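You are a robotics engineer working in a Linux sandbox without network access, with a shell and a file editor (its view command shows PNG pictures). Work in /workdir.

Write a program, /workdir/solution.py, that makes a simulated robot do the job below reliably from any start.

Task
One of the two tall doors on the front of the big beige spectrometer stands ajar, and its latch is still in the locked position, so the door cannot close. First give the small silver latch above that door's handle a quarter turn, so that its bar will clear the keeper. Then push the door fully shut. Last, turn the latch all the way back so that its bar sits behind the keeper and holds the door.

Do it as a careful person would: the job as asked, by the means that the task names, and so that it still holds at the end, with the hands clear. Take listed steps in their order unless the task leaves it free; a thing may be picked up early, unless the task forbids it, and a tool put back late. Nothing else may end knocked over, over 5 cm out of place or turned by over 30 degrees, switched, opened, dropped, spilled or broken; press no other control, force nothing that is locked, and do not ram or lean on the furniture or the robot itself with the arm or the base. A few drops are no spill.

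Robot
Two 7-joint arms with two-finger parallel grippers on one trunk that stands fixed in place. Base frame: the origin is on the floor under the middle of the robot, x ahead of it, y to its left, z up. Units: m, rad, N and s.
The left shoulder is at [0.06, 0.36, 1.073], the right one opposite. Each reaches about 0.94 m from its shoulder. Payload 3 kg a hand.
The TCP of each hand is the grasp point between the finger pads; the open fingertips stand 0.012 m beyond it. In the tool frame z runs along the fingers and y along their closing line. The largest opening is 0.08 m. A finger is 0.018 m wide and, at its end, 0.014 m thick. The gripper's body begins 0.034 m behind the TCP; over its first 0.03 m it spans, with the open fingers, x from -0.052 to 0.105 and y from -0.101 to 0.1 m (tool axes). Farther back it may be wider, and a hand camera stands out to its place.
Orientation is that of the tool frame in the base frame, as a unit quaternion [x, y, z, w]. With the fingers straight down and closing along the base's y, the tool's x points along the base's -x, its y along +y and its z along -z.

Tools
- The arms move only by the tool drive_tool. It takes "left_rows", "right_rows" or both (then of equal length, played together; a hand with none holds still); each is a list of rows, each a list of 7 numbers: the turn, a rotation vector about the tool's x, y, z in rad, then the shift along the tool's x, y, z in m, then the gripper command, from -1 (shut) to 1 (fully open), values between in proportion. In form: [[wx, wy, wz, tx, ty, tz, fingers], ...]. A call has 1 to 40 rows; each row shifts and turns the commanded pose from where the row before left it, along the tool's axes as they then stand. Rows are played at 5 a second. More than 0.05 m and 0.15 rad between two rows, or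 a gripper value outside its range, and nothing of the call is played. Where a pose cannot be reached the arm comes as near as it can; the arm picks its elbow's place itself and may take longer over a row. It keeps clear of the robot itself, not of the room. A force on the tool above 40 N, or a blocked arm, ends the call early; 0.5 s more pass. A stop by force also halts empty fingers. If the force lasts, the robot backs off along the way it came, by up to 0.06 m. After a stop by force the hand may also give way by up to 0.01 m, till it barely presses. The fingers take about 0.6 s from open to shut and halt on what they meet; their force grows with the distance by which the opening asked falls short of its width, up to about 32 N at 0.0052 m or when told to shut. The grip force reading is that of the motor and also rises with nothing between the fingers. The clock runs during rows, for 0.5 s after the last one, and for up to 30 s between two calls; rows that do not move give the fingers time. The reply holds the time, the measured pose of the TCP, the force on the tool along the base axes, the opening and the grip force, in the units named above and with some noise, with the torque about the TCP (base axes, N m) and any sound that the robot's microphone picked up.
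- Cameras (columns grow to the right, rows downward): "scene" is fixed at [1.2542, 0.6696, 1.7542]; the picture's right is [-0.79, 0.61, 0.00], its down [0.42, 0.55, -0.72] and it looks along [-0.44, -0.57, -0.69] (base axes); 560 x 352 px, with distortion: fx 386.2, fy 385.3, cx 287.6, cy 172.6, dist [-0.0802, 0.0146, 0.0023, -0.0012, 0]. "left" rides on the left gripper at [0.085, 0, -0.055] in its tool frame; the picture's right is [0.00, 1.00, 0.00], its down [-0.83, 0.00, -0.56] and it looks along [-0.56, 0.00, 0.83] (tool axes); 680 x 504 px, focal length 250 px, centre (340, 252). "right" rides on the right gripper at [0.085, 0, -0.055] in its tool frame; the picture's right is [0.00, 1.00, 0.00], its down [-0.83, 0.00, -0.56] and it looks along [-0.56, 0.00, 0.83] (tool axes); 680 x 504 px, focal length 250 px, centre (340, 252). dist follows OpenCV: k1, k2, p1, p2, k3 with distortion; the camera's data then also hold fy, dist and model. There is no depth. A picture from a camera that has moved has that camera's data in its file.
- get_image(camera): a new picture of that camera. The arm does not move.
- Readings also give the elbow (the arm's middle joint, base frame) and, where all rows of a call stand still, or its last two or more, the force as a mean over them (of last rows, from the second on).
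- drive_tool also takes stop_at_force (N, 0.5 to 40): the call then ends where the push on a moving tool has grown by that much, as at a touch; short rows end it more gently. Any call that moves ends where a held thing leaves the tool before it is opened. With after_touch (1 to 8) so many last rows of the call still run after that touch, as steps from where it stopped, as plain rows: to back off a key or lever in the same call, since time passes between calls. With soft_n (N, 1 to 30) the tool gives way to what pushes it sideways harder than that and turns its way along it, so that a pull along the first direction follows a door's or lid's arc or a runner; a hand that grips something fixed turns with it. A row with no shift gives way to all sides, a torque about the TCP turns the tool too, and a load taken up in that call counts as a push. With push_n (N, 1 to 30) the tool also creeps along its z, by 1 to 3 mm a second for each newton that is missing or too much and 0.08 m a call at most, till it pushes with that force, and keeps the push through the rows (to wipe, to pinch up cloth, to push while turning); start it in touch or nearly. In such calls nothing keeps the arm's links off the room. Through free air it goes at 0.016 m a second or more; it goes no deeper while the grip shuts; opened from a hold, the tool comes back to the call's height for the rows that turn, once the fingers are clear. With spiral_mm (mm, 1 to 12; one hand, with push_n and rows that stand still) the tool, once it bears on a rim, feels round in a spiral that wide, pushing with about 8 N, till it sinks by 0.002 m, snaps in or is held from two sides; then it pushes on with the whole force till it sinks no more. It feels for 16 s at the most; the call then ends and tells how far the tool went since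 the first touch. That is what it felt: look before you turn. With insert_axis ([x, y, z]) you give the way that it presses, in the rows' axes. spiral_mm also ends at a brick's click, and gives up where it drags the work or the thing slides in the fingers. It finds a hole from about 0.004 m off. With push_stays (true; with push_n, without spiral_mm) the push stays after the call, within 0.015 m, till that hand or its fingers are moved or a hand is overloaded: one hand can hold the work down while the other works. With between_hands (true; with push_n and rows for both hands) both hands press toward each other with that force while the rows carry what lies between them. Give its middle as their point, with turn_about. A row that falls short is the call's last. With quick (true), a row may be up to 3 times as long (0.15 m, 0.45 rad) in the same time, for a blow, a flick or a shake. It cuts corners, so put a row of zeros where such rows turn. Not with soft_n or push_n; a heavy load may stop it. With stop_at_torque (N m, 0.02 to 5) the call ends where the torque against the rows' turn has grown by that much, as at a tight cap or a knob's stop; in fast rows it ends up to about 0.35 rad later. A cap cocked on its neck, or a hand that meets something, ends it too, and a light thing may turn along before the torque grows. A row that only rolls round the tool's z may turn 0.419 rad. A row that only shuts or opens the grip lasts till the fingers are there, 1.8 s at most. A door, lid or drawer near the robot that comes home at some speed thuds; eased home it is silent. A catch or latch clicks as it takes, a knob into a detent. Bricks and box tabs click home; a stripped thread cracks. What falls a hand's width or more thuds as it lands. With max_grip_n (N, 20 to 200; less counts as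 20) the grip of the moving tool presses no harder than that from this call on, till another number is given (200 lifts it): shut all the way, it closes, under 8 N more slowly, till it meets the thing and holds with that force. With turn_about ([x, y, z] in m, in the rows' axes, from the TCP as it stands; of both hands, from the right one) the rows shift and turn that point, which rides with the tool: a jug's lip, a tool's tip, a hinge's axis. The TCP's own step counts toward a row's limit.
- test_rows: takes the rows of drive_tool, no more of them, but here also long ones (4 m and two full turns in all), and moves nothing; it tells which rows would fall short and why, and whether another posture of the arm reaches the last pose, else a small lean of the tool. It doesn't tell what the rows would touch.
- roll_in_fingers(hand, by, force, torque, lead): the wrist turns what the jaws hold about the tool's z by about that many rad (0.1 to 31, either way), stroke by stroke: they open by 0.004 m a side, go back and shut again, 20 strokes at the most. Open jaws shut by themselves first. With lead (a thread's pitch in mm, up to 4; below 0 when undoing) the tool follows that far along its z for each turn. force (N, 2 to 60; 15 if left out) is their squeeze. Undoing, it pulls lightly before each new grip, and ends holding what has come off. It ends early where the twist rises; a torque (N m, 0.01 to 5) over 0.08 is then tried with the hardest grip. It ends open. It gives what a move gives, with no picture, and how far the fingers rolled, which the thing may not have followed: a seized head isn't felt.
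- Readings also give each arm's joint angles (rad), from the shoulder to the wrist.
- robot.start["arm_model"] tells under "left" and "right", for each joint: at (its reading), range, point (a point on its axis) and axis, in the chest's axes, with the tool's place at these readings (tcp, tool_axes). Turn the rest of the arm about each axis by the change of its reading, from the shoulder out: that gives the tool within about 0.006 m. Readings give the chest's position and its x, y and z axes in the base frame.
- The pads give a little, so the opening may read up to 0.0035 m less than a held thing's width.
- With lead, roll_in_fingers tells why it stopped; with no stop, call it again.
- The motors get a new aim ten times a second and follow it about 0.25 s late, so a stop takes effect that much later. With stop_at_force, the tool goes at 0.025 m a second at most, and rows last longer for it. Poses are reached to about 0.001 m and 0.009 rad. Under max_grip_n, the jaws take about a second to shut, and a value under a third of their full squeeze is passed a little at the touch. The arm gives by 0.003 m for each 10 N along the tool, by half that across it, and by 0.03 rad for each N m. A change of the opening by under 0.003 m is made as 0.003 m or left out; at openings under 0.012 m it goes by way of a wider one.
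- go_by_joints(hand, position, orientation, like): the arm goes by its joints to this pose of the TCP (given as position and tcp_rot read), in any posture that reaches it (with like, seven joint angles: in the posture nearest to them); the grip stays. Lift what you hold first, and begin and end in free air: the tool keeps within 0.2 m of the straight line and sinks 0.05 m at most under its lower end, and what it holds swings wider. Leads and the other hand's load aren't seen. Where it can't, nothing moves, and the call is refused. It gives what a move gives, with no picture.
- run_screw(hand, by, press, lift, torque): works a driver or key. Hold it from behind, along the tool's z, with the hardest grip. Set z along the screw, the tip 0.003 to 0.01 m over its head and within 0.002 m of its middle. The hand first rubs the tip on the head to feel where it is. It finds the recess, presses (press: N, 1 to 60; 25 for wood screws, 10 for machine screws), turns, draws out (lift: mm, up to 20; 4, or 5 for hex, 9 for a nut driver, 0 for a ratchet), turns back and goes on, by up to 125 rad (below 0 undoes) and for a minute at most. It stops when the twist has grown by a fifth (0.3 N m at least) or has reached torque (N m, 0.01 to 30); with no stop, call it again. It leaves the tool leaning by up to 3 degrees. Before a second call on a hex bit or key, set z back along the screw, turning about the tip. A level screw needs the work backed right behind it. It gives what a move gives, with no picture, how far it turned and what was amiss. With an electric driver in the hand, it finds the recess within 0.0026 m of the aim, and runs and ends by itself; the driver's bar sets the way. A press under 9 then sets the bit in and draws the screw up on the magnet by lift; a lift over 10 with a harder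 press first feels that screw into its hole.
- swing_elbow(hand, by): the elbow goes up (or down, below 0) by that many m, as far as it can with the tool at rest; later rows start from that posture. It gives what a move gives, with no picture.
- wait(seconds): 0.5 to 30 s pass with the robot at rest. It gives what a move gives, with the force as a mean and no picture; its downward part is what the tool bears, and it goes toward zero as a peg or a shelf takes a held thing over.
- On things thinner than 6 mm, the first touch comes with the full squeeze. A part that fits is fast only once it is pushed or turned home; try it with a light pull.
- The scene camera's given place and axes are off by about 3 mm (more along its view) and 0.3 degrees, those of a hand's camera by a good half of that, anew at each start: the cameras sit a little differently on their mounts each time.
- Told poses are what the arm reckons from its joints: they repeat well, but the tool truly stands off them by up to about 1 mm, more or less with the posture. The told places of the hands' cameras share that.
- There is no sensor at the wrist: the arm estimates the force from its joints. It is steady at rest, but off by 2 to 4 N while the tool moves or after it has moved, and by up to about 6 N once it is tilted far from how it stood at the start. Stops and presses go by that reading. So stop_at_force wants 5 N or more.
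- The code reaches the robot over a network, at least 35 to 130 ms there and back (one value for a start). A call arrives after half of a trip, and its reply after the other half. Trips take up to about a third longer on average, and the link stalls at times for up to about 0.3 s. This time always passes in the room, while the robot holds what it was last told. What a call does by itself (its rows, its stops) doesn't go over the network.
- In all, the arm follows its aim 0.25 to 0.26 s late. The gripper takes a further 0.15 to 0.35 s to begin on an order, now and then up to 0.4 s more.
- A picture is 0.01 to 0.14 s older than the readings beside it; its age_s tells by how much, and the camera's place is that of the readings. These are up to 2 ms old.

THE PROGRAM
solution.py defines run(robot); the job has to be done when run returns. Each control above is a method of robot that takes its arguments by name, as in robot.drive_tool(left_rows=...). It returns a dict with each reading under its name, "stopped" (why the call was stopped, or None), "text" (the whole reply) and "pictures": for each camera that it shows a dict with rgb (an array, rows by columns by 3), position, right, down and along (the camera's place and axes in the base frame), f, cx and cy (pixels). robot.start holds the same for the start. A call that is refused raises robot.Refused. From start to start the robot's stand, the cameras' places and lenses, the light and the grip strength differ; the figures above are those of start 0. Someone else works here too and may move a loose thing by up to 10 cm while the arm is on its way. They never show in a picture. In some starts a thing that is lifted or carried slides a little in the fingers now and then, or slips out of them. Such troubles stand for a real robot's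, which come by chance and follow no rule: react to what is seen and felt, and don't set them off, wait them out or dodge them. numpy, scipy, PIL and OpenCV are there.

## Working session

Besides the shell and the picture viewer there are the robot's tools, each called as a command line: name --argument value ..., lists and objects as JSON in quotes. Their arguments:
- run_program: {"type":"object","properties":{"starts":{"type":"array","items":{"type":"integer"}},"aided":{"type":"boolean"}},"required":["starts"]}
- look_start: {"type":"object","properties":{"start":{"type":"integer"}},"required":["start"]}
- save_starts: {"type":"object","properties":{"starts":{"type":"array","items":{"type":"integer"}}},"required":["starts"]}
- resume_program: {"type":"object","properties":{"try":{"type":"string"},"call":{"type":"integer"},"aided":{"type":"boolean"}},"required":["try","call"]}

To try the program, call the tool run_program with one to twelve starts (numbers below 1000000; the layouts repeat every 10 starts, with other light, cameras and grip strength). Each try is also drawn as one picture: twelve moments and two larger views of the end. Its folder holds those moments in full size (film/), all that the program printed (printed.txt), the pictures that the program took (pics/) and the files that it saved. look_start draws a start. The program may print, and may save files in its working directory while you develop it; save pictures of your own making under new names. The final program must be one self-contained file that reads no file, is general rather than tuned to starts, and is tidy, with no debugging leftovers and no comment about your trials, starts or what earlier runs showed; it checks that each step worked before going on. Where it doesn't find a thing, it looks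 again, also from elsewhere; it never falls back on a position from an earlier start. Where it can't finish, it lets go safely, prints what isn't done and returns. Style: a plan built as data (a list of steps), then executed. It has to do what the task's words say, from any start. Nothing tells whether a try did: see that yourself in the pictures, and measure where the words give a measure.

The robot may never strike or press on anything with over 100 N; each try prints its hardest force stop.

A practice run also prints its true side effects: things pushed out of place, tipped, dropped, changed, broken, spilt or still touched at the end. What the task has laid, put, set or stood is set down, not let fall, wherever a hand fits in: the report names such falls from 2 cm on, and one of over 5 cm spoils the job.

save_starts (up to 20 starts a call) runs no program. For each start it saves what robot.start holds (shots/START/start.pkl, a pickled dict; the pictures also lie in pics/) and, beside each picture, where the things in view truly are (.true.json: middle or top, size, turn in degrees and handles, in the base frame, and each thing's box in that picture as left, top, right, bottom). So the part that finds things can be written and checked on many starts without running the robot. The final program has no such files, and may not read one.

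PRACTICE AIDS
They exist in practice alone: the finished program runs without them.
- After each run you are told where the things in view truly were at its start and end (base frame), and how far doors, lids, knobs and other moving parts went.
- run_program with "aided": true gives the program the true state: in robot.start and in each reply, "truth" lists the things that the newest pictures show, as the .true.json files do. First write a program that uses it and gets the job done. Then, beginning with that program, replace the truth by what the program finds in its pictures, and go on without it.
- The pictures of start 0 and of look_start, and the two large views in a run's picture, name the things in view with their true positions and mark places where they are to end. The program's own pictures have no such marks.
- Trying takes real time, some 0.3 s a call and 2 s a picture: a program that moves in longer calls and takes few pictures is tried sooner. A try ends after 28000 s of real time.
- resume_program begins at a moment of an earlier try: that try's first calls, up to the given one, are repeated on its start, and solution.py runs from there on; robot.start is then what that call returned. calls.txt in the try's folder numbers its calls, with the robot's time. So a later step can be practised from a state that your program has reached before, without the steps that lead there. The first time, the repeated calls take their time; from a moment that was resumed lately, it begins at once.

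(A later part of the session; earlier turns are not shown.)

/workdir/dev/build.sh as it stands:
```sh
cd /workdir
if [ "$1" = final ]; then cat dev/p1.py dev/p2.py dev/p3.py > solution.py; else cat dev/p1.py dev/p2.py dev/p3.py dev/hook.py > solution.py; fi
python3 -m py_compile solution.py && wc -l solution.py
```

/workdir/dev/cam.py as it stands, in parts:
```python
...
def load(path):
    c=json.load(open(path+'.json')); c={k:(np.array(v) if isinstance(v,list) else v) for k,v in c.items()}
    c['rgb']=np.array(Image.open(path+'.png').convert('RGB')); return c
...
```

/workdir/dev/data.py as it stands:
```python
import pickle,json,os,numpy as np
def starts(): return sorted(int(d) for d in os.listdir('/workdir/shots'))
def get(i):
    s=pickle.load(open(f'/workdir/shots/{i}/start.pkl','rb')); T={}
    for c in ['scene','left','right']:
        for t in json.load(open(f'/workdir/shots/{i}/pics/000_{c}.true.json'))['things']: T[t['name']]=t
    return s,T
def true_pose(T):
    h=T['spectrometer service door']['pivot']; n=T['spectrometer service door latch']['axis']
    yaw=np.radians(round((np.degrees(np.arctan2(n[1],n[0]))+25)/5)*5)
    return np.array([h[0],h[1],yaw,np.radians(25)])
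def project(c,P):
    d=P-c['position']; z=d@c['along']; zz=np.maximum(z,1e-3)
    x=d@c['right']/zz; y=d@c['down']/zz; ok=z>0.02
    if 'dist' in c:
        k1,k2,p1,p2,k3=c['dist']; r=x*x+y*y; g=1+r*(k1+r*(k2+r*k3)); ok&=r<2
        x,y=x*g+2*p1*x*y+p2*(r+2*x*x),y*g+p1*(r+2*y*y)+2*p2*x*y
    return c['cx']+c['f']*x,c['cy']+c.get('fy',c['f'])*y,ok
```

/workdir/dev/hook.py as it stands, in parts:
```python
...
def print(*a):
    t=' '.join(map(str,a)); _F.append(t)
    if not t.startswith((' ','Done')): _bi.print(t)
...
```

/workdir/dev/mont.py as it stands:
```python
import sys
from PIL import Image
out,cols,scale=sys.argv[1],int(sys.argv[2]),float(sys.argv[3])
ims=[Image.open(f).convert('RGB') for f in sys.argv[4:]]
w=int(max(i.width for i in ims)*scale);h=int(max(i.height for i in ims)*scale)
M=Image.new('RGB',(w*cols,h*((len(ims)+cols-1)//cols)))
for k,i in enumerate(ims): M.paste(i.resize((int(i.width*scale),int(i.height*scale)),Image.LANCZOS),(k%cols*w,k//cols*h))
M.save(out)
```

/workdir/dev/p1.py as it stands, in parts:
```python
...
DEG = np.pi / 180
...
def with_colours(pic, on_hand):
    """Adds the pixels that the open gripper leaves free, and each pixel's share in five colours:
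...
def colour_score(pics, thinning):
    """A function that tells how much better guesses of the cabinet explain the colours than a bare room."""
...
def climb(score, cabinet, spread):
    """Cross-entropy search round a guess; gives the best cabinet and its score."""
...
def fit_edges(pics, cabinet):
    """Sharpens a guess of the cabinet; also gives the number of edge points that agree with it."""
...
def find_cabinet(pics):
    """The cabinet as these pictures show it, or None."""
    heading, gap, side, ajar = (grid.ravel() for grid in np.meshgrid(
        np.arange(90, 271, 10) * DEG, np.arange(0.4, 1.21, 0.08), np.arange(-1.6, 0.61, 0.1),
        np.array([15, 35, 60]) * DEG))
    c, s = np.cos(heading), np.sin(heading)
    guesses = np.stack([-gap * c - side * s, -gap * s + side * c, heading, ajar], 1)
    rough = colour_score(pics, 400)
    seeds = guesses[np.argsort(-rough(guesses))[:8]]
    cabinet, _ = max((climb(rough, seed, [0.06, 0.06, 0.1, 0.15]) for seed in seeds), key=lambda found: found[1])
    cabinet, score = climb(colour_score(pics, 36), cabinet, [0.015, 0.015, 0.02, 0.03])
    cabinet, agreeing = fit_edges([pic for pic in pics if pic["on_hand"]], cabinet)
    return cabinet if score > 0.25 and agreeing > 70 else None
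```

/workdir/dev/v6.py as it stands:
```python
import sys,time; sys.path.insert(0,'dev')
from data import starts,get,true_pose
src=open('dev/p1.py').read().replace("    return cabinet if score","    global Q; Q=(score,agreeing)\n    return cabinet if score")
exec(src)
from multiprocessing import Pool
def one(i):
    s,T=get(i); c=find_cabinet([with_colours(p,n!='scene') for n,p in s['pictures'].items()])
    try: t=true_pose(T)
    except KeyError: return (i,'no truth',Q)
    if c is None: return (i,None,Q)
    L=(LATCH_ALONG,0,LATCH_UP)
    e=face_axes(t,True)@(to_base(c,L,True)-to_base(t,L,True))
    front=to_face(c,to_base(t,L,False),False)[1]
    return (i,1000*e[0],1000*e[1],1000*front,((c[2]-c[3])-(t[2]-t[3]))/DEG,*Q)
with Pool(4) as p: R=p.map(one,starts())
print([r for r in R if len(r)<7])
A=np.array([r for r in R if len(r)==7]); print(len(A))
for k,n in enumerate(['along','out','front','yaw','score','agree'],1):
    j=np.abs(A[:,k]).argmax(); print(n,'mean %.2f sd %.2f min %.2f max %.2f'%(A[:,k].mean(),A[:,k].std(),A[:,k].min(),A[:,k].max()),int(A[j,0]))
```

View /workdir/runs/016_start188988/film.png

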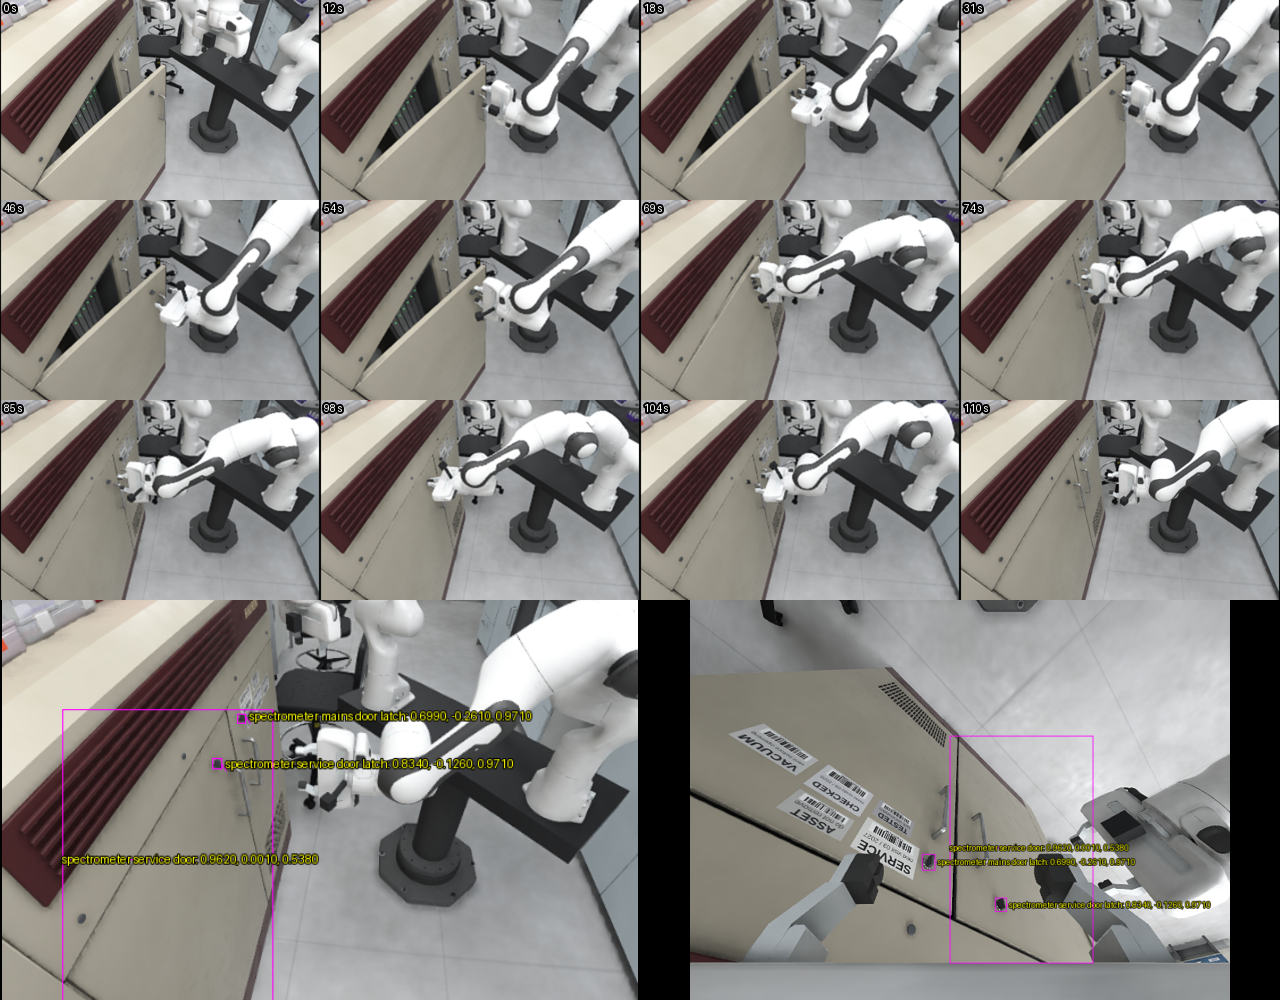

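run_program --starts '[703518,81465,346902,915730,58241,629853,470194,137586,892047,264379,551028,738615]'

```text
start 703518: the program ran to its end; ended at 105 s after 60 calls; force stops 0; side effects: none; picture: runs/017_start703518/film.png
truly, at the start (base frame, m): spectrometer service door latch middle [0.717, 0.048, 0.971], turned to 0.0 degrees (shut 0.0, open 90.0); spectrometer service door middle [0.888, 0.11, 0.538], turned to 25.0 degrees (shut 0.0, open 80.0); spectrometer mains door latch middle [0.699, -0.261, 0.971], turned to 0.0 degrees (shut 0.0, open 90.0); red tool case left clip middle [0.873, -0.255, 1.34], turned to -0.0 degrees (shut 0.0, open 80.0); red tool case middle [0.872, -0.405, 1.322], turned -139.0 degrees; red tool case lid middle [0.873, -0.406, 1.348], turned to -0.0 degrees (shut 0.0, open 115.0); wipe box middle [0.87, -0.417, 1.374], turned -127.0 degrees; spare fittings case right clip middle [0.944, -0.166, 1.321], turned to -0.0 degrees (shut 0.0, open 80.0)
truly, at the end (base frame, m): spectrometer service door latch middle [0.834, -0.127, 0.971], turned to 0.0 degrees (shut 0.0, open 90.0); spectrometer service door middle [0.962, 0.001, 0.538], turned to -0.0 degrees (shut 0.0, open 80.0); spectrometer mains door latch middle [0.699, -0.261, 0.971], turned to 0.0 degrees (shut 0.0, open 90.0); red tool case left clip middle [0.873, -0.255, 1.34], turned to -0.0 degrees (shut 0.0, open 80.0); red tool case middle [0.872, -0.405, 1.322], turned -139.0 degrees; red tool case lid middle [0.873, -0.406, 1.348], turned to -0.0 degrees (shut 0.0, open 115.0); wipe box middle [0.87, -0.417, 1.374], turned -127.0 degrees; spare fittings case right clip middle [0.944, -0.166, 1.321], turned to -0.0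 degrees (shut 0.0, open 80.0)
truly, parts that move: spectrometer service door latch turns from 0 (shut) to 90 (open) degrees: 0 at the start, 0 to 90 on the way, 0 at the end; spectrometer service door turns from 0 (shut) to 80 (open) degrees: 25 at the start, 0 to 25 on the way, -0 at the end; spectrometer mains door latch turns from 0 (shut) to 90 (open) degrees: 0 at the start, 0 to 0 on the way, 0 at the end; red tool case left clip turns from 0 (shut) to 80 (open) degrees: -0 at the start, -0 to -0 on the way, -0 at the end; red tool case lid turns from 0 (shut) to 115 (open) degrees: -0 at the start, -0 to -0 on the way, -0 at the end; spare fittings case right clip turns from 0 (shut) to 80 (open) degrees: -0 at the start, -0 to -0 on the way, -0 at the end; spare fittings case left clip turns from 0 (shut) to 80 (open) degrees: -0 at the start, -0 to -0 on the way, -0 at the end; spare fittings case lid turns from 0 (shut) to 115 (open) degrees: -0 at the start, -0 to -0 on the way, -0 at the end
Done: find the door that stands ajar
Done: give the latch a quarter turn
Done: push the door shut
Done: turn the latch all the way back
Done: take the hand away

start 81465: the program ran to its end; ended at 96 s after 52 calls; force stops 0; side effects: none; picture: runs/017_start81465/film.png
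truly, at the start (base frame, m): spectrometer service door latch middle [0.473, 0.541, 0.971], turned to 0.0 degrees (shut 0.0, open 90.0); spectrometer service door middle [0.55, 0.705, 0.538], turned to 25.0 degrees (shut 0.0, open 80.0); spectrometer mains door latch middle [0.679, 0.31, 0.971], turned to 0.0 degrees (shut 0.0, open 90.0)
truly, at the end (base frame, m): spectrometer service door latch middle [0.679, 0.5, 0.971], turned to -0.0 degrees (shut 0.0, open 90.0); spectrometer service door middle [0.68, 0.681, 0.538], turned to -0.0 degrees (shut 0.0, open 80.0); spectrometer mains door latch middle [0.679, 0.31, 0.971], turned to 0.0 degrees (shut 0.0, open 90.0)
truly, parts that move: spectrometer service door latch turns from 0 (shut) to 90 (open) degrees: 0 at the start, 0 to 90 on the way, -0 at the end; spectrometer service door turns from 0 (shut) to 80 (open) degrees: 25 at the start, 0 to 25.1 on the way, -0 at the end; spectrometer mains door latch turns from 0 (shut) to 90 (open) degrees: 0 at the start, 0 to 0 on the way, 0 at the end
Done: find the door that stands ajar
Done: give the latch a quarter turn
Done: push the door shut
Done: turn the latch all the way back
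Done: take the hand away

start 346902: the program ran to its end; ended at 134 s after 100 calls; force stops 0; side effects: none; picture: runs/017_start346902/film.png
truly, at the start (base frame, m): spectrometer service door latch middle [0.788, 0.049, 0.971], turned to 0.0 degrees (shut 0.0, open 90.0); spectrometer service door middle [0.958, 0.11, 0.538], turned to 25.0 degrees (shut 0.0, open 80.0); spectrometer mains door latch middle [0.77, -0.261, 0.971], turned to 0.0 degrees (shut 0.0, open 90.0)
truly, at the end (base frame, m): spectrometer service door latch middle [0.904, -0.126, 0.971], turned to -0.0 degrees (shut 0.0, open 90.0); spectrometer service door middle [1.033, 0.001, 0.538], turned to -0.0 degrees (shut 0.0, open 80.0); spectrometer mains door latch middle [0.77, -0.261, 0.971], turned to 0.0 degrees (shut 0.0, open 90.0)
truly, parts that move: spectrometer service door latch turns from 0 (shut) to 90 (open) degrees: 0 at the start, 0 to 90 on the way, -0 at the end; spectrometer service door turns from 0 (shut) to 80 (open) degrees: 25 at the start, 0 to 25 on the way, -0 at the end; spectrometer mains door latch turns from 0 (shut) to 90 (open) degrees: 0 at the start, 0 to 0 on the way, 0 at the end; spare fittings case lid turns from 0 (shut) to 115 (open) degrees: -0 at the start, -0 to -0 on the way, -0 at the end
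Done: find the door that stands ajar
Done: give the latch a quarter turn
Done: push the door shut
Done: turn the latch all the way back
Done: take the hand away

start 915730: the program ran to its end; ended at 132 s after 110 calls; force stops 0; side effects: none; picture: runs/017_start915730/film.png
truly, at the start (base frame, m): spectrometer service door latch middle [0.823, 0.013, 0.971], turned to 0.0 degrees (shut 0.0, open 90.0); spectrometer service door middle [0.994, 0.074, 0.538], turned to 25.0 degrees (shut 0.0, open 80.0); red tool case right clip middle [0.829, -0.42, 1.34], turned to -0.0 degrees (shut 0.0, open 80.0); spectrometer mains door latch middle [0.805, -0.296, 0.971], turned to 0.0 degrees (shut 0.0, open 90.0)
truly, at the end (base frame, m): spectrometer service door latch middle [0.94, -0.162, 0.971], turned to -0.0 degrees (shut 0.0, open 90.0); spectrometer service door middle [1.069, -0.034, 0.538], turned to -0.0 degrees (shut 0.0, open 80.0); spectrometer mains door latch middle [0.805, -0.296, 0.971], turned to 0.0 degrees (shut 0.0, open 90.0)
truly, parts that move: spectrometer service door latch turns from 0 (shut) to 90 (open) degrees: 0 at the start, 0 to 90 on the way, -0 at the end; spectrometer service door turns from 0 (shut) to 80 (open) degrees: 25 at the start, 0 to 25.3 on the way, -0 at the end; red tool case right clip turns from 0 (shut) to 80 (open) degrees: -0 at the start, -0 to -0 on the way, -0 at the end; spectrometer mains door latch turns from 0 (shut) to 90 (open) degrees: 0 at the start, 0 to 0 on the way, 0 at the end; spare fittings case right clip turns from 0 (shut) to 80 (open) degrees: -0 at the start, -0 to -0 on the way, -0 at the end; spare fittings case left clip turns from 0 (shut) to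 80 (open) degrees: -0 at the start, -0 to -0 on the way, -0 at the end; red tool case left clip turns from 0 (shut) to 80 (open) degrees: -0 at the start, -0 to -0 on the way, -0 at the end; spare fittings case lid turns from 0 (shut) to 115 (open) degrees: -0 at the start, -0 to -0 on the way, -0 at the end
Done: find the door that stands ajar
Done: give the latch a quarter turn
Done: push the door shut
Done: turn the latch all the way back
Done: take the hand away

start 58241: the program ran to its end; ended at 102 s after 61 calls; force stops 0; side effects: none; picture: runs/017_start58241/film.png
truly, at the start (base frame, m): spectrometer service door latch middle [0.752, 0.084, 0.971], turned to 0.0 degrees (shut 0.0, open 90.0); spectrometer service door middle [0.923, 0.145, 0.538], turned to 25.0 degrees (shut 0.0, open 80.0); spectrometer mains door latch middle [0.735, -0.225, 0.971], turned to 0.0 degrees (shut 0.0, open 90.0); red tool case middle [0.907, -0.37, 1.322], turned -139.0 degrees; spare fittings case right clip middle [0.979, -0.131, 1.321], turned to -0.0 degrees (shut 0.0, open 80.0)
truly, at the end (base frame, m): spectrometer service door latch middle [0.869, -0.091, 0.971], turned to 0.0 degrees (shut 0.0, open 90.0); spectrometer service door middle [0.998, 0.037, 0.538], turned to 0.0 degrees (shut 0.0, open 80.0); spectrometer mains door latch middle [0.735, -0.225, 0.971], turned to 0.0 degrees (shut 0.0, open 90.0); red tool case middle [0.907, -0.37, 1.322], turned -139.0 degrees; spare fittings case right clip middle [0.979, -0.131, 1.321], turned to -0.0 degrees (shut 0.0, open 80.0)
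truly, parts that move: spectrometer service door latch turns from 0 (shut) to 90 (open) degrees: 0 at the start, 0 to 90 on the way, 0 at the end; spectrometer service door turns from 0 (shut) to 80 (open) degrees: 25 at the start, 0 to 25 on the way, 0 at the end; spectrometer mains door latch turns from 0 (shut) to 90 (open) degrees: 0 at the start, 0 to 0 on the way, 0 at the end; spare fittings case right clip turns from 0 (shut) to 80 (open) degrees: -0 at the start, -0 to -0 on the way, -0 at the end; spare fittings case left clip turns from 0 (shut) to 80 (open) degrees: -0 at the start, -0 to -0 on the way, -0 at the end; spare fittings case lid turns from 0 (shut) to 115 (open) degrees: -0 at the start, -0 to -0 on the way, -0 at the end
Done: find the door that stands ajar
Done: give the latch a quarter turn
Done: push the door shut
Done: turn the latch all the way back
Done: take the hand away

start 629853: the program ran to its end; ended at 132 s after 110 calls; force stops 0; side effects: none; picture: runs/017_start629853/film.png
truly, at the start (base frame, m): spectrometer service door latch middle [0.823, 0.013, 0.971], turned to 0.0 degrees (shut 0.0, open 90.0); spectrometer service door middle [0.994, 0.074, 0.538], turned to 25.0 degrees (shut 0.0, open 80.0); spectrometer mains door latch middle [0.805, -0.296, 0.971], turned to 0.0 degrees (shut 0.0, open 90.0); red tool case right clip middle [0.829, -0.42, 1.34], turned to -0.0 degrees (shut 0.0, open 80.0)
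truly, at the end (base frame, m): spectrometer service door latch middle [0.94, -0.162, 0.971], turned to -0.0 degrees (shut 0.0, open 90.0); spectrometer service door middle [1.069, -0.034, 0.538], turned to -0.0 degrees (shut 0.0, open 80.0); spectrometer mains door latch middle [0.805, -0.296, 0.971], turned to 0.0 degrees (shut 0.0, open 90.0)
truly, parts that move: spectrometer service door latch turns from 0 (shut) to 90 (open) degrees: 0 at the start, 0 to 90 on the way, -0 at the end; spectrometer service door turns from 0 (shut) to 80 (open) degrees: 25 at the start, 0 to 25.1 on the way, -0 at the end; spectrometer mains door latch turns from 0 (shut) to 90 (open) degrees: 0 at the start, 0 to 0 on the way, 0 at the end; red tool case right clip turns from 0 (shut) to 80 (open) degrees: -0 at the start, -0 to -0 on the way, -0 at the end; spare fittings case right clip turns from 0 (shut) to 80 (open) degrees: -0 at the start, -0 to -0 on the way, -0 at the end; spare fittings case left clip turns from 0 (shut) to 80 (open) degrees: -0 at the start, -0 to -0 on the way, -0 at the end; red tool case left clip turns from 0 (shut) to 80 (open) degrees: -0 at the start, -0 to -0 on the way, -0 at the end; spare fittings case lid turns from 0 (shut) to 115 (open) degrees: -0 at the start, -0 to -0 on the way, -0 at the end
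Done: find the door that stands ajar
Done: give the latch a quarter turn
Done: push the door shut
Done: turn the latch all the way back
Done: take the hand away

start 470194: the program ran to its end; ended at 104 s after 61 calls; force stops 0; side effects: none; picture: runs/017_start470194/film.png
truly, at the start (base frame, m): spectrometer service door latch middle [0.752, 0.084, 0.971], turned to 0.0 degrees (shut 0.0, open 90.0); spectrometer service door middle [0.923, 0.145, 0.538], turned to 25.0 degrees (shut 0.0, open 80.0); spectrometer mains door latch middle [0.735, -0.226, 0.971], turned to 0.0 degrees (shut 0.0, open 90.0); red tool case left clip middle [0.908, -0.22, 1.34], turned to -0.0 degrees (shut 0.0, open 80.0); red tool case middle [0.907, -0.37, 1.322], turned -139.0 degrees
truly, at the end (base frame, m): spectrometer service door latch middle [0.869, -0.091, 0.971], turned to 0.0 degrees (shut 0.0, open 90.0); spectrometer service door middle [0.998, 0.036, 0.538], turned to -0.0 degrees (shut 0.0, open 80.0); spectrometer mains door latch middle [0.735, -0.226, 0.971], turned to 0.0 degrees (shut 0.0, open 90.0); red tool case left clip middle [0.908, -0.22, 1.34], turned to -0.0 degrees (shut 0.0, open 80.0); red tool case middle [0.907, -0.37, 1.322], turned -139.0 degrees
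truly, parts that move: spectrometer service door latch turns from 0 (shut) to 90 (open) degrees: 0 at the start, 0 to 90 on the way, 0 at the end; spectrometer service door turns from 0 (shut) to 80 (open) degrees: 25 at the start, 0 to 25 on the way, -0 at the end; spectrometer mains door latch turns from 0 (shut) to 90 (open) degrees: 0 at the start, 0 to 0 on the way, 0 at the end; red tool case left clip turns from 0 (shut) to 80 (open) degrees: -0 at the start, -0 to -0 on the way, -0 at the end; spare fittings case right clip turns from 0 (shut) to 80 (open) degrees: -0 at the start, -0 to -0 on the way, -0 at the end; spare fittings case left clip turns from 0 (shut) to 80 (open) degrees: -0 at the start, -0 to -0 on the way, -0 at the end; spare fittings case lid turns from 0 (shut) to 115 (open) degrees: -0 at the start, -0 to -0 on the way, -0 at the end
Done: find the door that stands ajar
Done: give the latch a quarter turn
Done: push the door shut
Done: turn the latch all the way back
Done: take the hand away

start 137586: the program ran to its end; ended at 136 s after 110 calls; force stops 0; side effects: none; picture: runs/017_start137586/film.png
truly, at the start (base frame, m): spectrometer service door latch middle [0.823, 0.013, 0.971], turned to 0.0 degrees (shut 0.0, open 90.0); spectrometer service door middle [0.994, 0.074, 0.538], turned to 25.0 degrees (shut 0.0, open 80.0); spectrometer mains door latch middle [0.805, -0.296, 0.971], turned to 0.0 degrees (shut 0.0, open 90.0); red tool case right clip middle [0.829, -0.42, 1.34], turned to -0.0 degrees (shut 0.0, open 80.0)
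truly, at the end (base frame, m): spectrometer service door latch middle [0.94, -0.162, 0.971], turned to -0.0 degrees (shut 0.0, open 90.0); spectrometer service door middle [1.068, -0.034, 0.538], turned to 0.0 degrees (shut 0.0, open 80.0); spectrometer mains door latch middle [0.805, -0.296, 0.971], turned to 0.0 degrees (shut 0.0, open 90.0)
truly, parts that move: spectrometer service door latch turns from 0 (shut) to 90 (open) degrees: 0 at the start, 0 to 90 on the way, -0 at the end; spectrometer service door turns from 0 (shut) to 80 (open) degrees: 25 at the start, 0 to 25.1 on the way, 0 at the end; spectrometer mains door latch turns from 0 (shut) to 90 (open) degrees: 0 at the start, 0 to 0 on the way, 0 at the end; red tool case right clip turns from 0 (shut) to 80 (open) degrees: -0 at the start, -0 to -0 on the way, -0 at the end; spare fittings case right clip turns from 0 (shut) to 80 (open) degrees: -0 at the start, -0 to -0 on the way, -0 at the end; spare fittings case left clip turns from 0 (shut) to 80 (open) degrees: -0 at the start, -0 to -0 on the way, -0 at the end; red tool case left clip turns from 0 (shut) to 80 (open) degrees: -0 at the start, -0 to -0 on the way, -0 at the end; spare fittings case lid turns from 0 (shut) to 115 (open) degrees: -0 at the start, -0 to -0 on the way, -0 at the end
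Done: find the door that stands ajar
Done: give the latch a quarter turn
Done: push the door shut
Done: turn the latch all the way back
Done: take the hand away

start 892047: the program ran to its end; ended at 107 s after 62 calls; force stops 0; side effects: none; picture: runs/017_start892047/film.png
truly, at the start (base frame, m): spectrometer service door latch middle [0.752, 0.084, 0.971], turned to 0.0 degrees (shut 0.0, open 90.0); spectrometer service door middle [0.923, 0.145, 0.538], turned to 25.0 degrees (shut 0.0, open 80.0); spectrometer mains door latch middle [0.735, -0.225, 0.971], turned to 0.0 degrees (shut 0.0, open 90.0)
truly, at the end (base frame, m): spectrometer service door latch middle [0.869, -0.091, 0.971], turned to 0.0 degrees (shut 0.0, open 90.0); spectrometer service door middle [0.998, 0.037, 0.538], turned to -0.0 degrees (shut 0.0, open 80.0); spectrometer mains door latch middle [0.735, -0.225, 0.971], turned to 0.0 degrees (shut 0.0, open 90.0)
truly, parts that move: spectrometer service door latch turns from 0 (shut) to 90 (open) degrees: 0 at the start, 0 to 90 on the way, 0 at the end; spectrometer service door turns from 0 (shut) to 80 (open) degrees: 25 at the start, 0 to 25 on the way, -0 at the end; spectrometer mains door latch turns from 0 (shut) to 90 (open) degrees: 0 at the start, 0 to 0 on the way, 0 at the end; spare fittings case right clip turns from 0 (shut) to 80 (open) degrees: -0 at the start, -0 to -0 on the way, -0 at the end; spare fittings case left clip turns from 0 (shut) to 80 (open) degrees: -0 at the start, -0 to -0 on the way, -0 at the end; spare fittings case lid turns from 0 (shut) to 115 (open) degrees: -0 at the start, -0 to -0 on the way, -0 at the end
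Done: find the door that stands ajar
Done: give the latch a quarter turn
Done: push the door shut
Done: turn the latch all the way back
Done: take the hand away

start 264379: the program ran to its end; ended at 135 s after 110 calls; force stops 0; side effects: none; picture: runs/017_start264379/film.png
truly, at the start (base frame, m): spectrometer service door latch middle [0.823, 0.013, 0.971], turned to 0.0 degrees (shut 0.0, open 90.0); spectrometer service door middle [0.994, 0.075, 0.538], turned to 25.0 degrees (shut 0.0, open 80.0); spectrometer mains door latch middle [0.805, -0.296, 0.971], turned to 0.0 degrees (shut 0.0, open 90.0)
truly, at the end (base frame, m): spectrometer service door latch middle [0.94, -0.162, 0.971], turned to -0.0 degrees (shut 0.0, open 90.0); spectrometer service door middle [1.069, -0.034, 0.538], turned to 0.0 degrees (shut 0.0, open 80.0); spectrometer mains door latch middle [0.805, -0.296, 0.971], turned to 0.0 degrees (shut 0.0, open 90.0)
truly, parts that move: spectrometer service door latch turns from 0 (shut) to 90 (open) degrees: 0 at the start, 0 to 90 on the way, -0 at the end; spectrometer service door turns from 0 (shut) to 80 (open) degrees: 25 at the start, 0 to 25.1 on the way, 0 at the end; spectrometer mains door latch turns from 0 (shut) to 90 (open) degrees: 0 at the start, 0 to 0 on the way, 0 at the end; spare fittings case right clip turns from 0 (shut) to 80 (open) degrees: -0 at the start, -0 to -0 on the way, -0 at the end; spare fittings case left clip turns from 0 (shut) to 80 (open) degrees: -0 at the start, -0 to -0 on the way, -0 at the end; red tool case left clip turns from 0 (shut) to 80 (open) degrees: -0 at the start, -0 to -0 on the way, -0 at the end; spare fittings case lid turns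 from 0 (shut) to 115 (open) degrees: -0 at the start, -0 to -0 on the way, -0 at the end
Done: find the door that stands ajar
Done: give the latch a quarter turn
Done: push the door shut
Done: turn the latch all the way back
Done: take the hand away

start 551028: the program ran to its end; ended at 105 s after 60 calls; force stops 0; side effects: none; picture: runs/017_start551028/film.png
truly, at the start (base frame, m): spectrometer service door latch middle [0.717, 0.049, 0.971], turned to 0.0 degrees (shut 0.0, open 90.0); spectrometer service door middle [0.888, 0.11, 0.538], turned to 25.0 degrees (shut 0.0, open 80.0); spectrometer mains door latch middle [0.699, -0.261, 0.971], turned to 0.0 degrees (shut 0.0, open 90.0); red tool case left clip middle [0.873, -0.255, 1.34], turned to -0.0 degrees (shut 0.0, open 80.0); red tool case middle [0.872, -0.405, 1.322], turned -139.0 degrees; red tool case lid middle [0.873, -0.406, 1.348], turned to -0.0 degrees (shut 0.0, open 115.0); spare fittings case right clip middle [0.944, -0.166, 1.321], turned to -0.0 degrees (shut 0.0, open 80.0)
truly, at the end (base frame, m): spectrometer service door latch middle [0.834, -0.126, 0.971], turned to 0.0 degrees (shut 0.0, open 90.0); spectrometer service door middle [0.962, 0.001, 0.538], turned to -0.0 degrees (shut 0.0, open 80.0); spectrometer mains door latch middle [0.699, -0.261, 0.971], turned to 0.0 degrees (shut 0.0, open 90.0); red tool case left clip middle [0.873, -0.255, 1.34], turned to -0.0 degrees (shut 0.0, open 80.0); red tool case middle [0.872, -0.405, 1.322], turned -139.0 degrees; red tool case lid middle [0.873, -0.406, 1.348], turned to -0.0 degrees (shut 0.0, open 115.0); spare fittings case right clip middle [0.944, -0.166, 1.321], turned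 to -0.0 degrees (shut 0.0, open 80.0)
truly, parts that move: spectrometer service door latch turns from 0 (shut) to 90 (open) degrees: 0 at the start, 0 to 90 on the way, 0 at the end; spectrometer service door turns from 0 (shut) to 80 (open) degrees: 25 at the start, 0 to 25 on the way, -0 at the end; spectrometer mains door latch turns from 0 (shut) to 90 (open) degrees: 0 at the start, 0 to 0 on the way, 0 at the end; red tool case left clip turns from 0 (shut) to 80 (open) degrees: -0 at the start, -0 to -0 on the way, -0 at the end; red tool case lid turns from 0 (shut) to 115 (open) degrees: -0 at the start, -0 to -0 on the way, -0 at the end; spare fittings case right clip turns from 0 (shut) to 80 (open) degrees: -0 at the start, -0 to -0 on the way, -0 at the end; spare fittings case left clip turns from 0 (shut) to 80 (open) degrees: -0 at the start, -0 to -0 on the way, -0 at the end; spare fittings case lid turns from 0 (shut) to 115 (open) degrees: -0 at the start, -0 to -0 on the way, -0 at the end
Done: find the door that stands ajar
Done: give the latch a quarter turn
Done: push the door shut
Done: turn the latch all the way back
Done: take the hand away

start 738615: the program ran to its end; ended at 96 s after 56 calls; force stops 0; side effects: none; picture: runs/017_start738615/film.png
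truly, at the start (base frame, m): spectrometer service door middle [0.55, 0.705, 0.538], turned to 25.0 degrees (shut 0.0, open 80.0); spectrometer mains door latch middle [0.679, 0.31, 0.971], turned to 0.0 degrees (shut 0.0, open 90.0)
truly, at the end (base frame, m): spectrometer service door latch middle [0.679, 0.5, 0.971], turned to -0.0 degrees (shut 0.0, open 90.0); spectrometer service door middle [0.68, 0.681, 0.538], turned to 0.0 degrees (shut 0.0, open 80.0); spectrometer mains door latch middle [0.679, 0.31, 0.971], turned to 0.0 degrees (shut 0.0, open 90.0)
truly, parts that move: spectrometer service door turns from 0 (shut) to 80 (open) degrees: 25 at the start, 0 to 25 on the way, 0 at the end; spectrometer mains door latch turns from 0 (shut) to 90 (open) degrees: 0 at the start, 0 to 0 on the way, 0 at the end; spectrometer service door latch turns from 0 (shut) to 90 (open) degrees: 0 at the start, 0 to 90 on the way, -0 at the end; spare fittings case lid turns from 0 (shut) to 115 (open) degrees: -0 at the start, -0 to -0 on the way, -0 at the end
find the door that stands ajar: the check did not pass
Done: find the door that stands ajar
Done: give the latch a quarter turn
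Done: push the door shut
Done: turn the latch all the way back
Done: take the hand away
```

```bash
cd /workdir; ls runs/017_start738615/pics | head -12; python3 dev/mont.py m.png 3 0.7 $(ls runs/017_start738615/pics/*.png | head -6)
```

```text
000_left.json
000_left.png
000_right.json
000_right.png
000_scene.json
000_scene.png
003_scene.json
003_scene.png
004_right.json
004_right.png
005_left.json
005_left.png
```

save_starts --starts '[738615]'

```text
shots/738615: start.pkl, pics/000_scene.true.json, pics/000_right.true.json, pics/000_left.true.json
```

View /workdir/m.png

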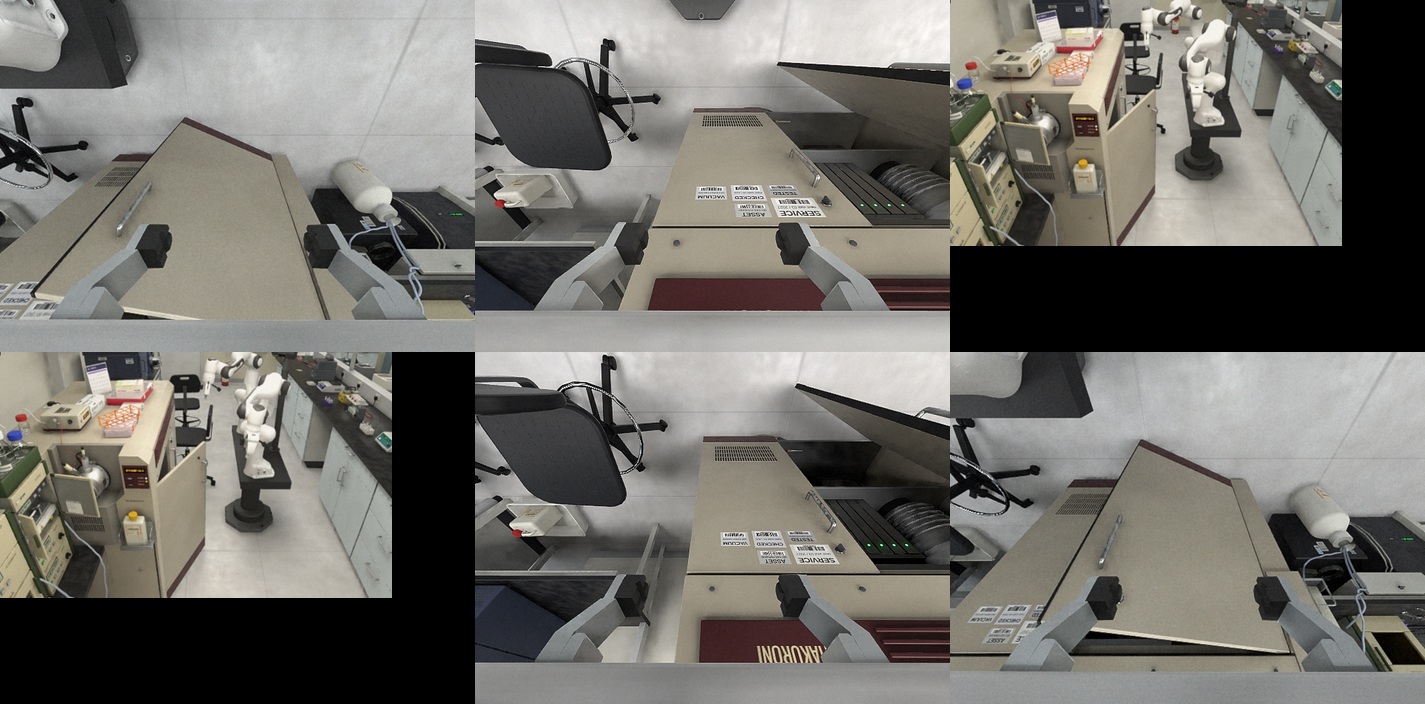

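```bash
cd /workdir; cat > dev/v7.py <<'E'
import sys; sys.path.insert(0,'dev')
from data import get
exec(open('dev/p1.py').read().replace("    return cabinet if score","    print('fit',np.round(cabinet,3),'score',score,'agreeing',agreeing)\n    return cabinet if score"))
s,T=get(738615)
pics=[with_colours(p,n!='scene') for n,p in s['pictures'].items()]
find_cabinet(pics)
t=np.array([0.669,0.986,np.pi,25*DEG])
print('score at truth',colour_score(pics,36)(t[None]),[ (n,float(colour_score([p],36)(t[None])[0])) for n,p in zip(s['pictures'],pics)],fit_edges([p for p in pics if p['on_hand']],t))
E
python3 dev/v7.py
```

```text
fit [0.656 0.953 3.163 0.482] score 0.5923668 agreeing 52
score at truth [0.546192] [('scene', 0.3446757197380066), ('right', 0.7477769255638123), ('left', 0.5225303173065186)] (array([0.67791014, 0.98750616, 3.13266743, 0.45046283]), np.int64(146))
```

```bash
cd /workdir; cp solution.py dev/solution_v1.py; cp dev/p1.py dev/p1_v1.py; python3 - <<'E'
s=open('dev/p1.py').read()
a='''    cabinet, score = climb(colour_score(pics, 36), cabinet, [0.015, 0.015, 0.02, 0.03])
    cabinet, agreeing = fit_edges([pic for pic in pics if pic["on_hand"]], cabinet)
    return cabinet if score > 0.25 and agreeing > 70 else None
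'''
assert a in s
s=s.replace(a,'''    near = [pic for pic in pics if pic["on_hand"]]
    finer = [climb(colour_score(some, 36), cabinet, [0.015, 0.015, 0.02, 0.03])[0] for some in (pics, near)]
    cabinet, agreeing = max((fit_edges(near, guess) for guess in finer), key=lambda found: found[1])
    score = colour_score(pics, 36)(cabinet[None])[0]
    return cabinet if score > 0.25 and agreeing > 90 else None
''')
open('dev/p1.py','w').write(s)
E
OMP_NUM_THREADS=1 python3 dev/v6.py; python3 dev/v7.py | head -1
cat > dev/v8.py <<'E'
import sys,json,glob,numpy as np
from PIL import Image
exec(open('dev/p1.py').read().replace("    return cabinet if score","    print('fit',np.round(cabinet,3),'score %.2f'%score,'agreeing',agreeing)\n    return cabinet if score"))
for run in ['017_start738615','013_start7','013_start9','013_start25']:
    fs=sorted(glob.glob(f'runs/{run}/pics/*.json')); fs=[f for f in fs if 'true' not in f]
    for grp in ([fs[3:6]] if '017' in run else [fs[3:6],fs[6:9]]):
        pics=[]
        for f in grp:
            j=json.load(open(f)); p={k:(np.array(v) if isinstance(v,list) else v) for k,v in j.items()}; p['rgb']=np.array(Image.open(f[:-4]+'png').convert('RGB'))
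            pics.append(with_colours(p,'scene' not in f))
        print(run,end=' '); find_cabinet(pics)
E
python3 dev/v8.py
```

```text
[(738615, 'no truth', (np.float32(0.54809666), np.int64(146)))]
100
along mean -0.91 sd 2.20 min -7.75 max 3.55 42
out mean -1.13 sd 3.24 min -11.02 max 6.84 13
front mean 0.10 sd 1.93 min -4.37 max 5.79 845675
yaw mean 0.19 sd 0.40 min -0.74 max 0.99 13
score mean 0.80 sd 0.09 min 0.48 max 1.07 44
agree mean 171.53 sd 21.70 min 131.00 max 219.00 71
fit [0.678 0.988 3.133 0.451] score 0.54809666 agreeing 146
017_start738615 fit [0.673 0.988 3.141 0.448] score 0.59 agreeing 170
013_start7 fit [1.21  0.261 2.354 0.429] score 0.71 agreeing 228
013_start7 fit [1.21  0.262 2.354 0.429] score 0.75 agreeing 229
013_start9 fit [1.281 0.184 2.351 0.428] score 0.86 agreeing 208
013_start9 fit [1.281 0.184 2.35  0.429] score 0.89 agreeing 228
013_start25 fit [0.665 0.986 3.143 0.428] score 0.87 agreeing 178
013_start25 fit [0.664 0.987 3.145 0.424] score 0.93 agreeing 218
```

```bash
cd /workdir; sh dev/build.sh final; awk 'length>120' solution.py; diff dev/solution_v1.py solution.py
```

```text
701 solution.py
237,239c237,241
<     cabinet, score = climb(colour_score(pics, 36), cabinet, [0.015, 0.015, 0.02, 0.03])
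<     cabinet, agreeing = fit_edges([pic for pic in pics if pic["on_hand"]], cabinet)
<     return cabinet if score > 0.25 and agreeing > 70 else None
---
>     near = [pic for pic in pics if pic["on_hand"]]
>     finer = [climb(colour_score(some, 36), cabinet, [0.015, 0.015, 0.02, 0.03])[0] for some in (pics, near)]
>     cabinet, agreeing = max((fit_edges(near, guess) for guess in finer), key=lambda found: found[1])
>     score = colour_score(pics, 36)(cabinet[None])[0]
>     return cabinet if score > 0.25 and agreeing > 90 else None
```

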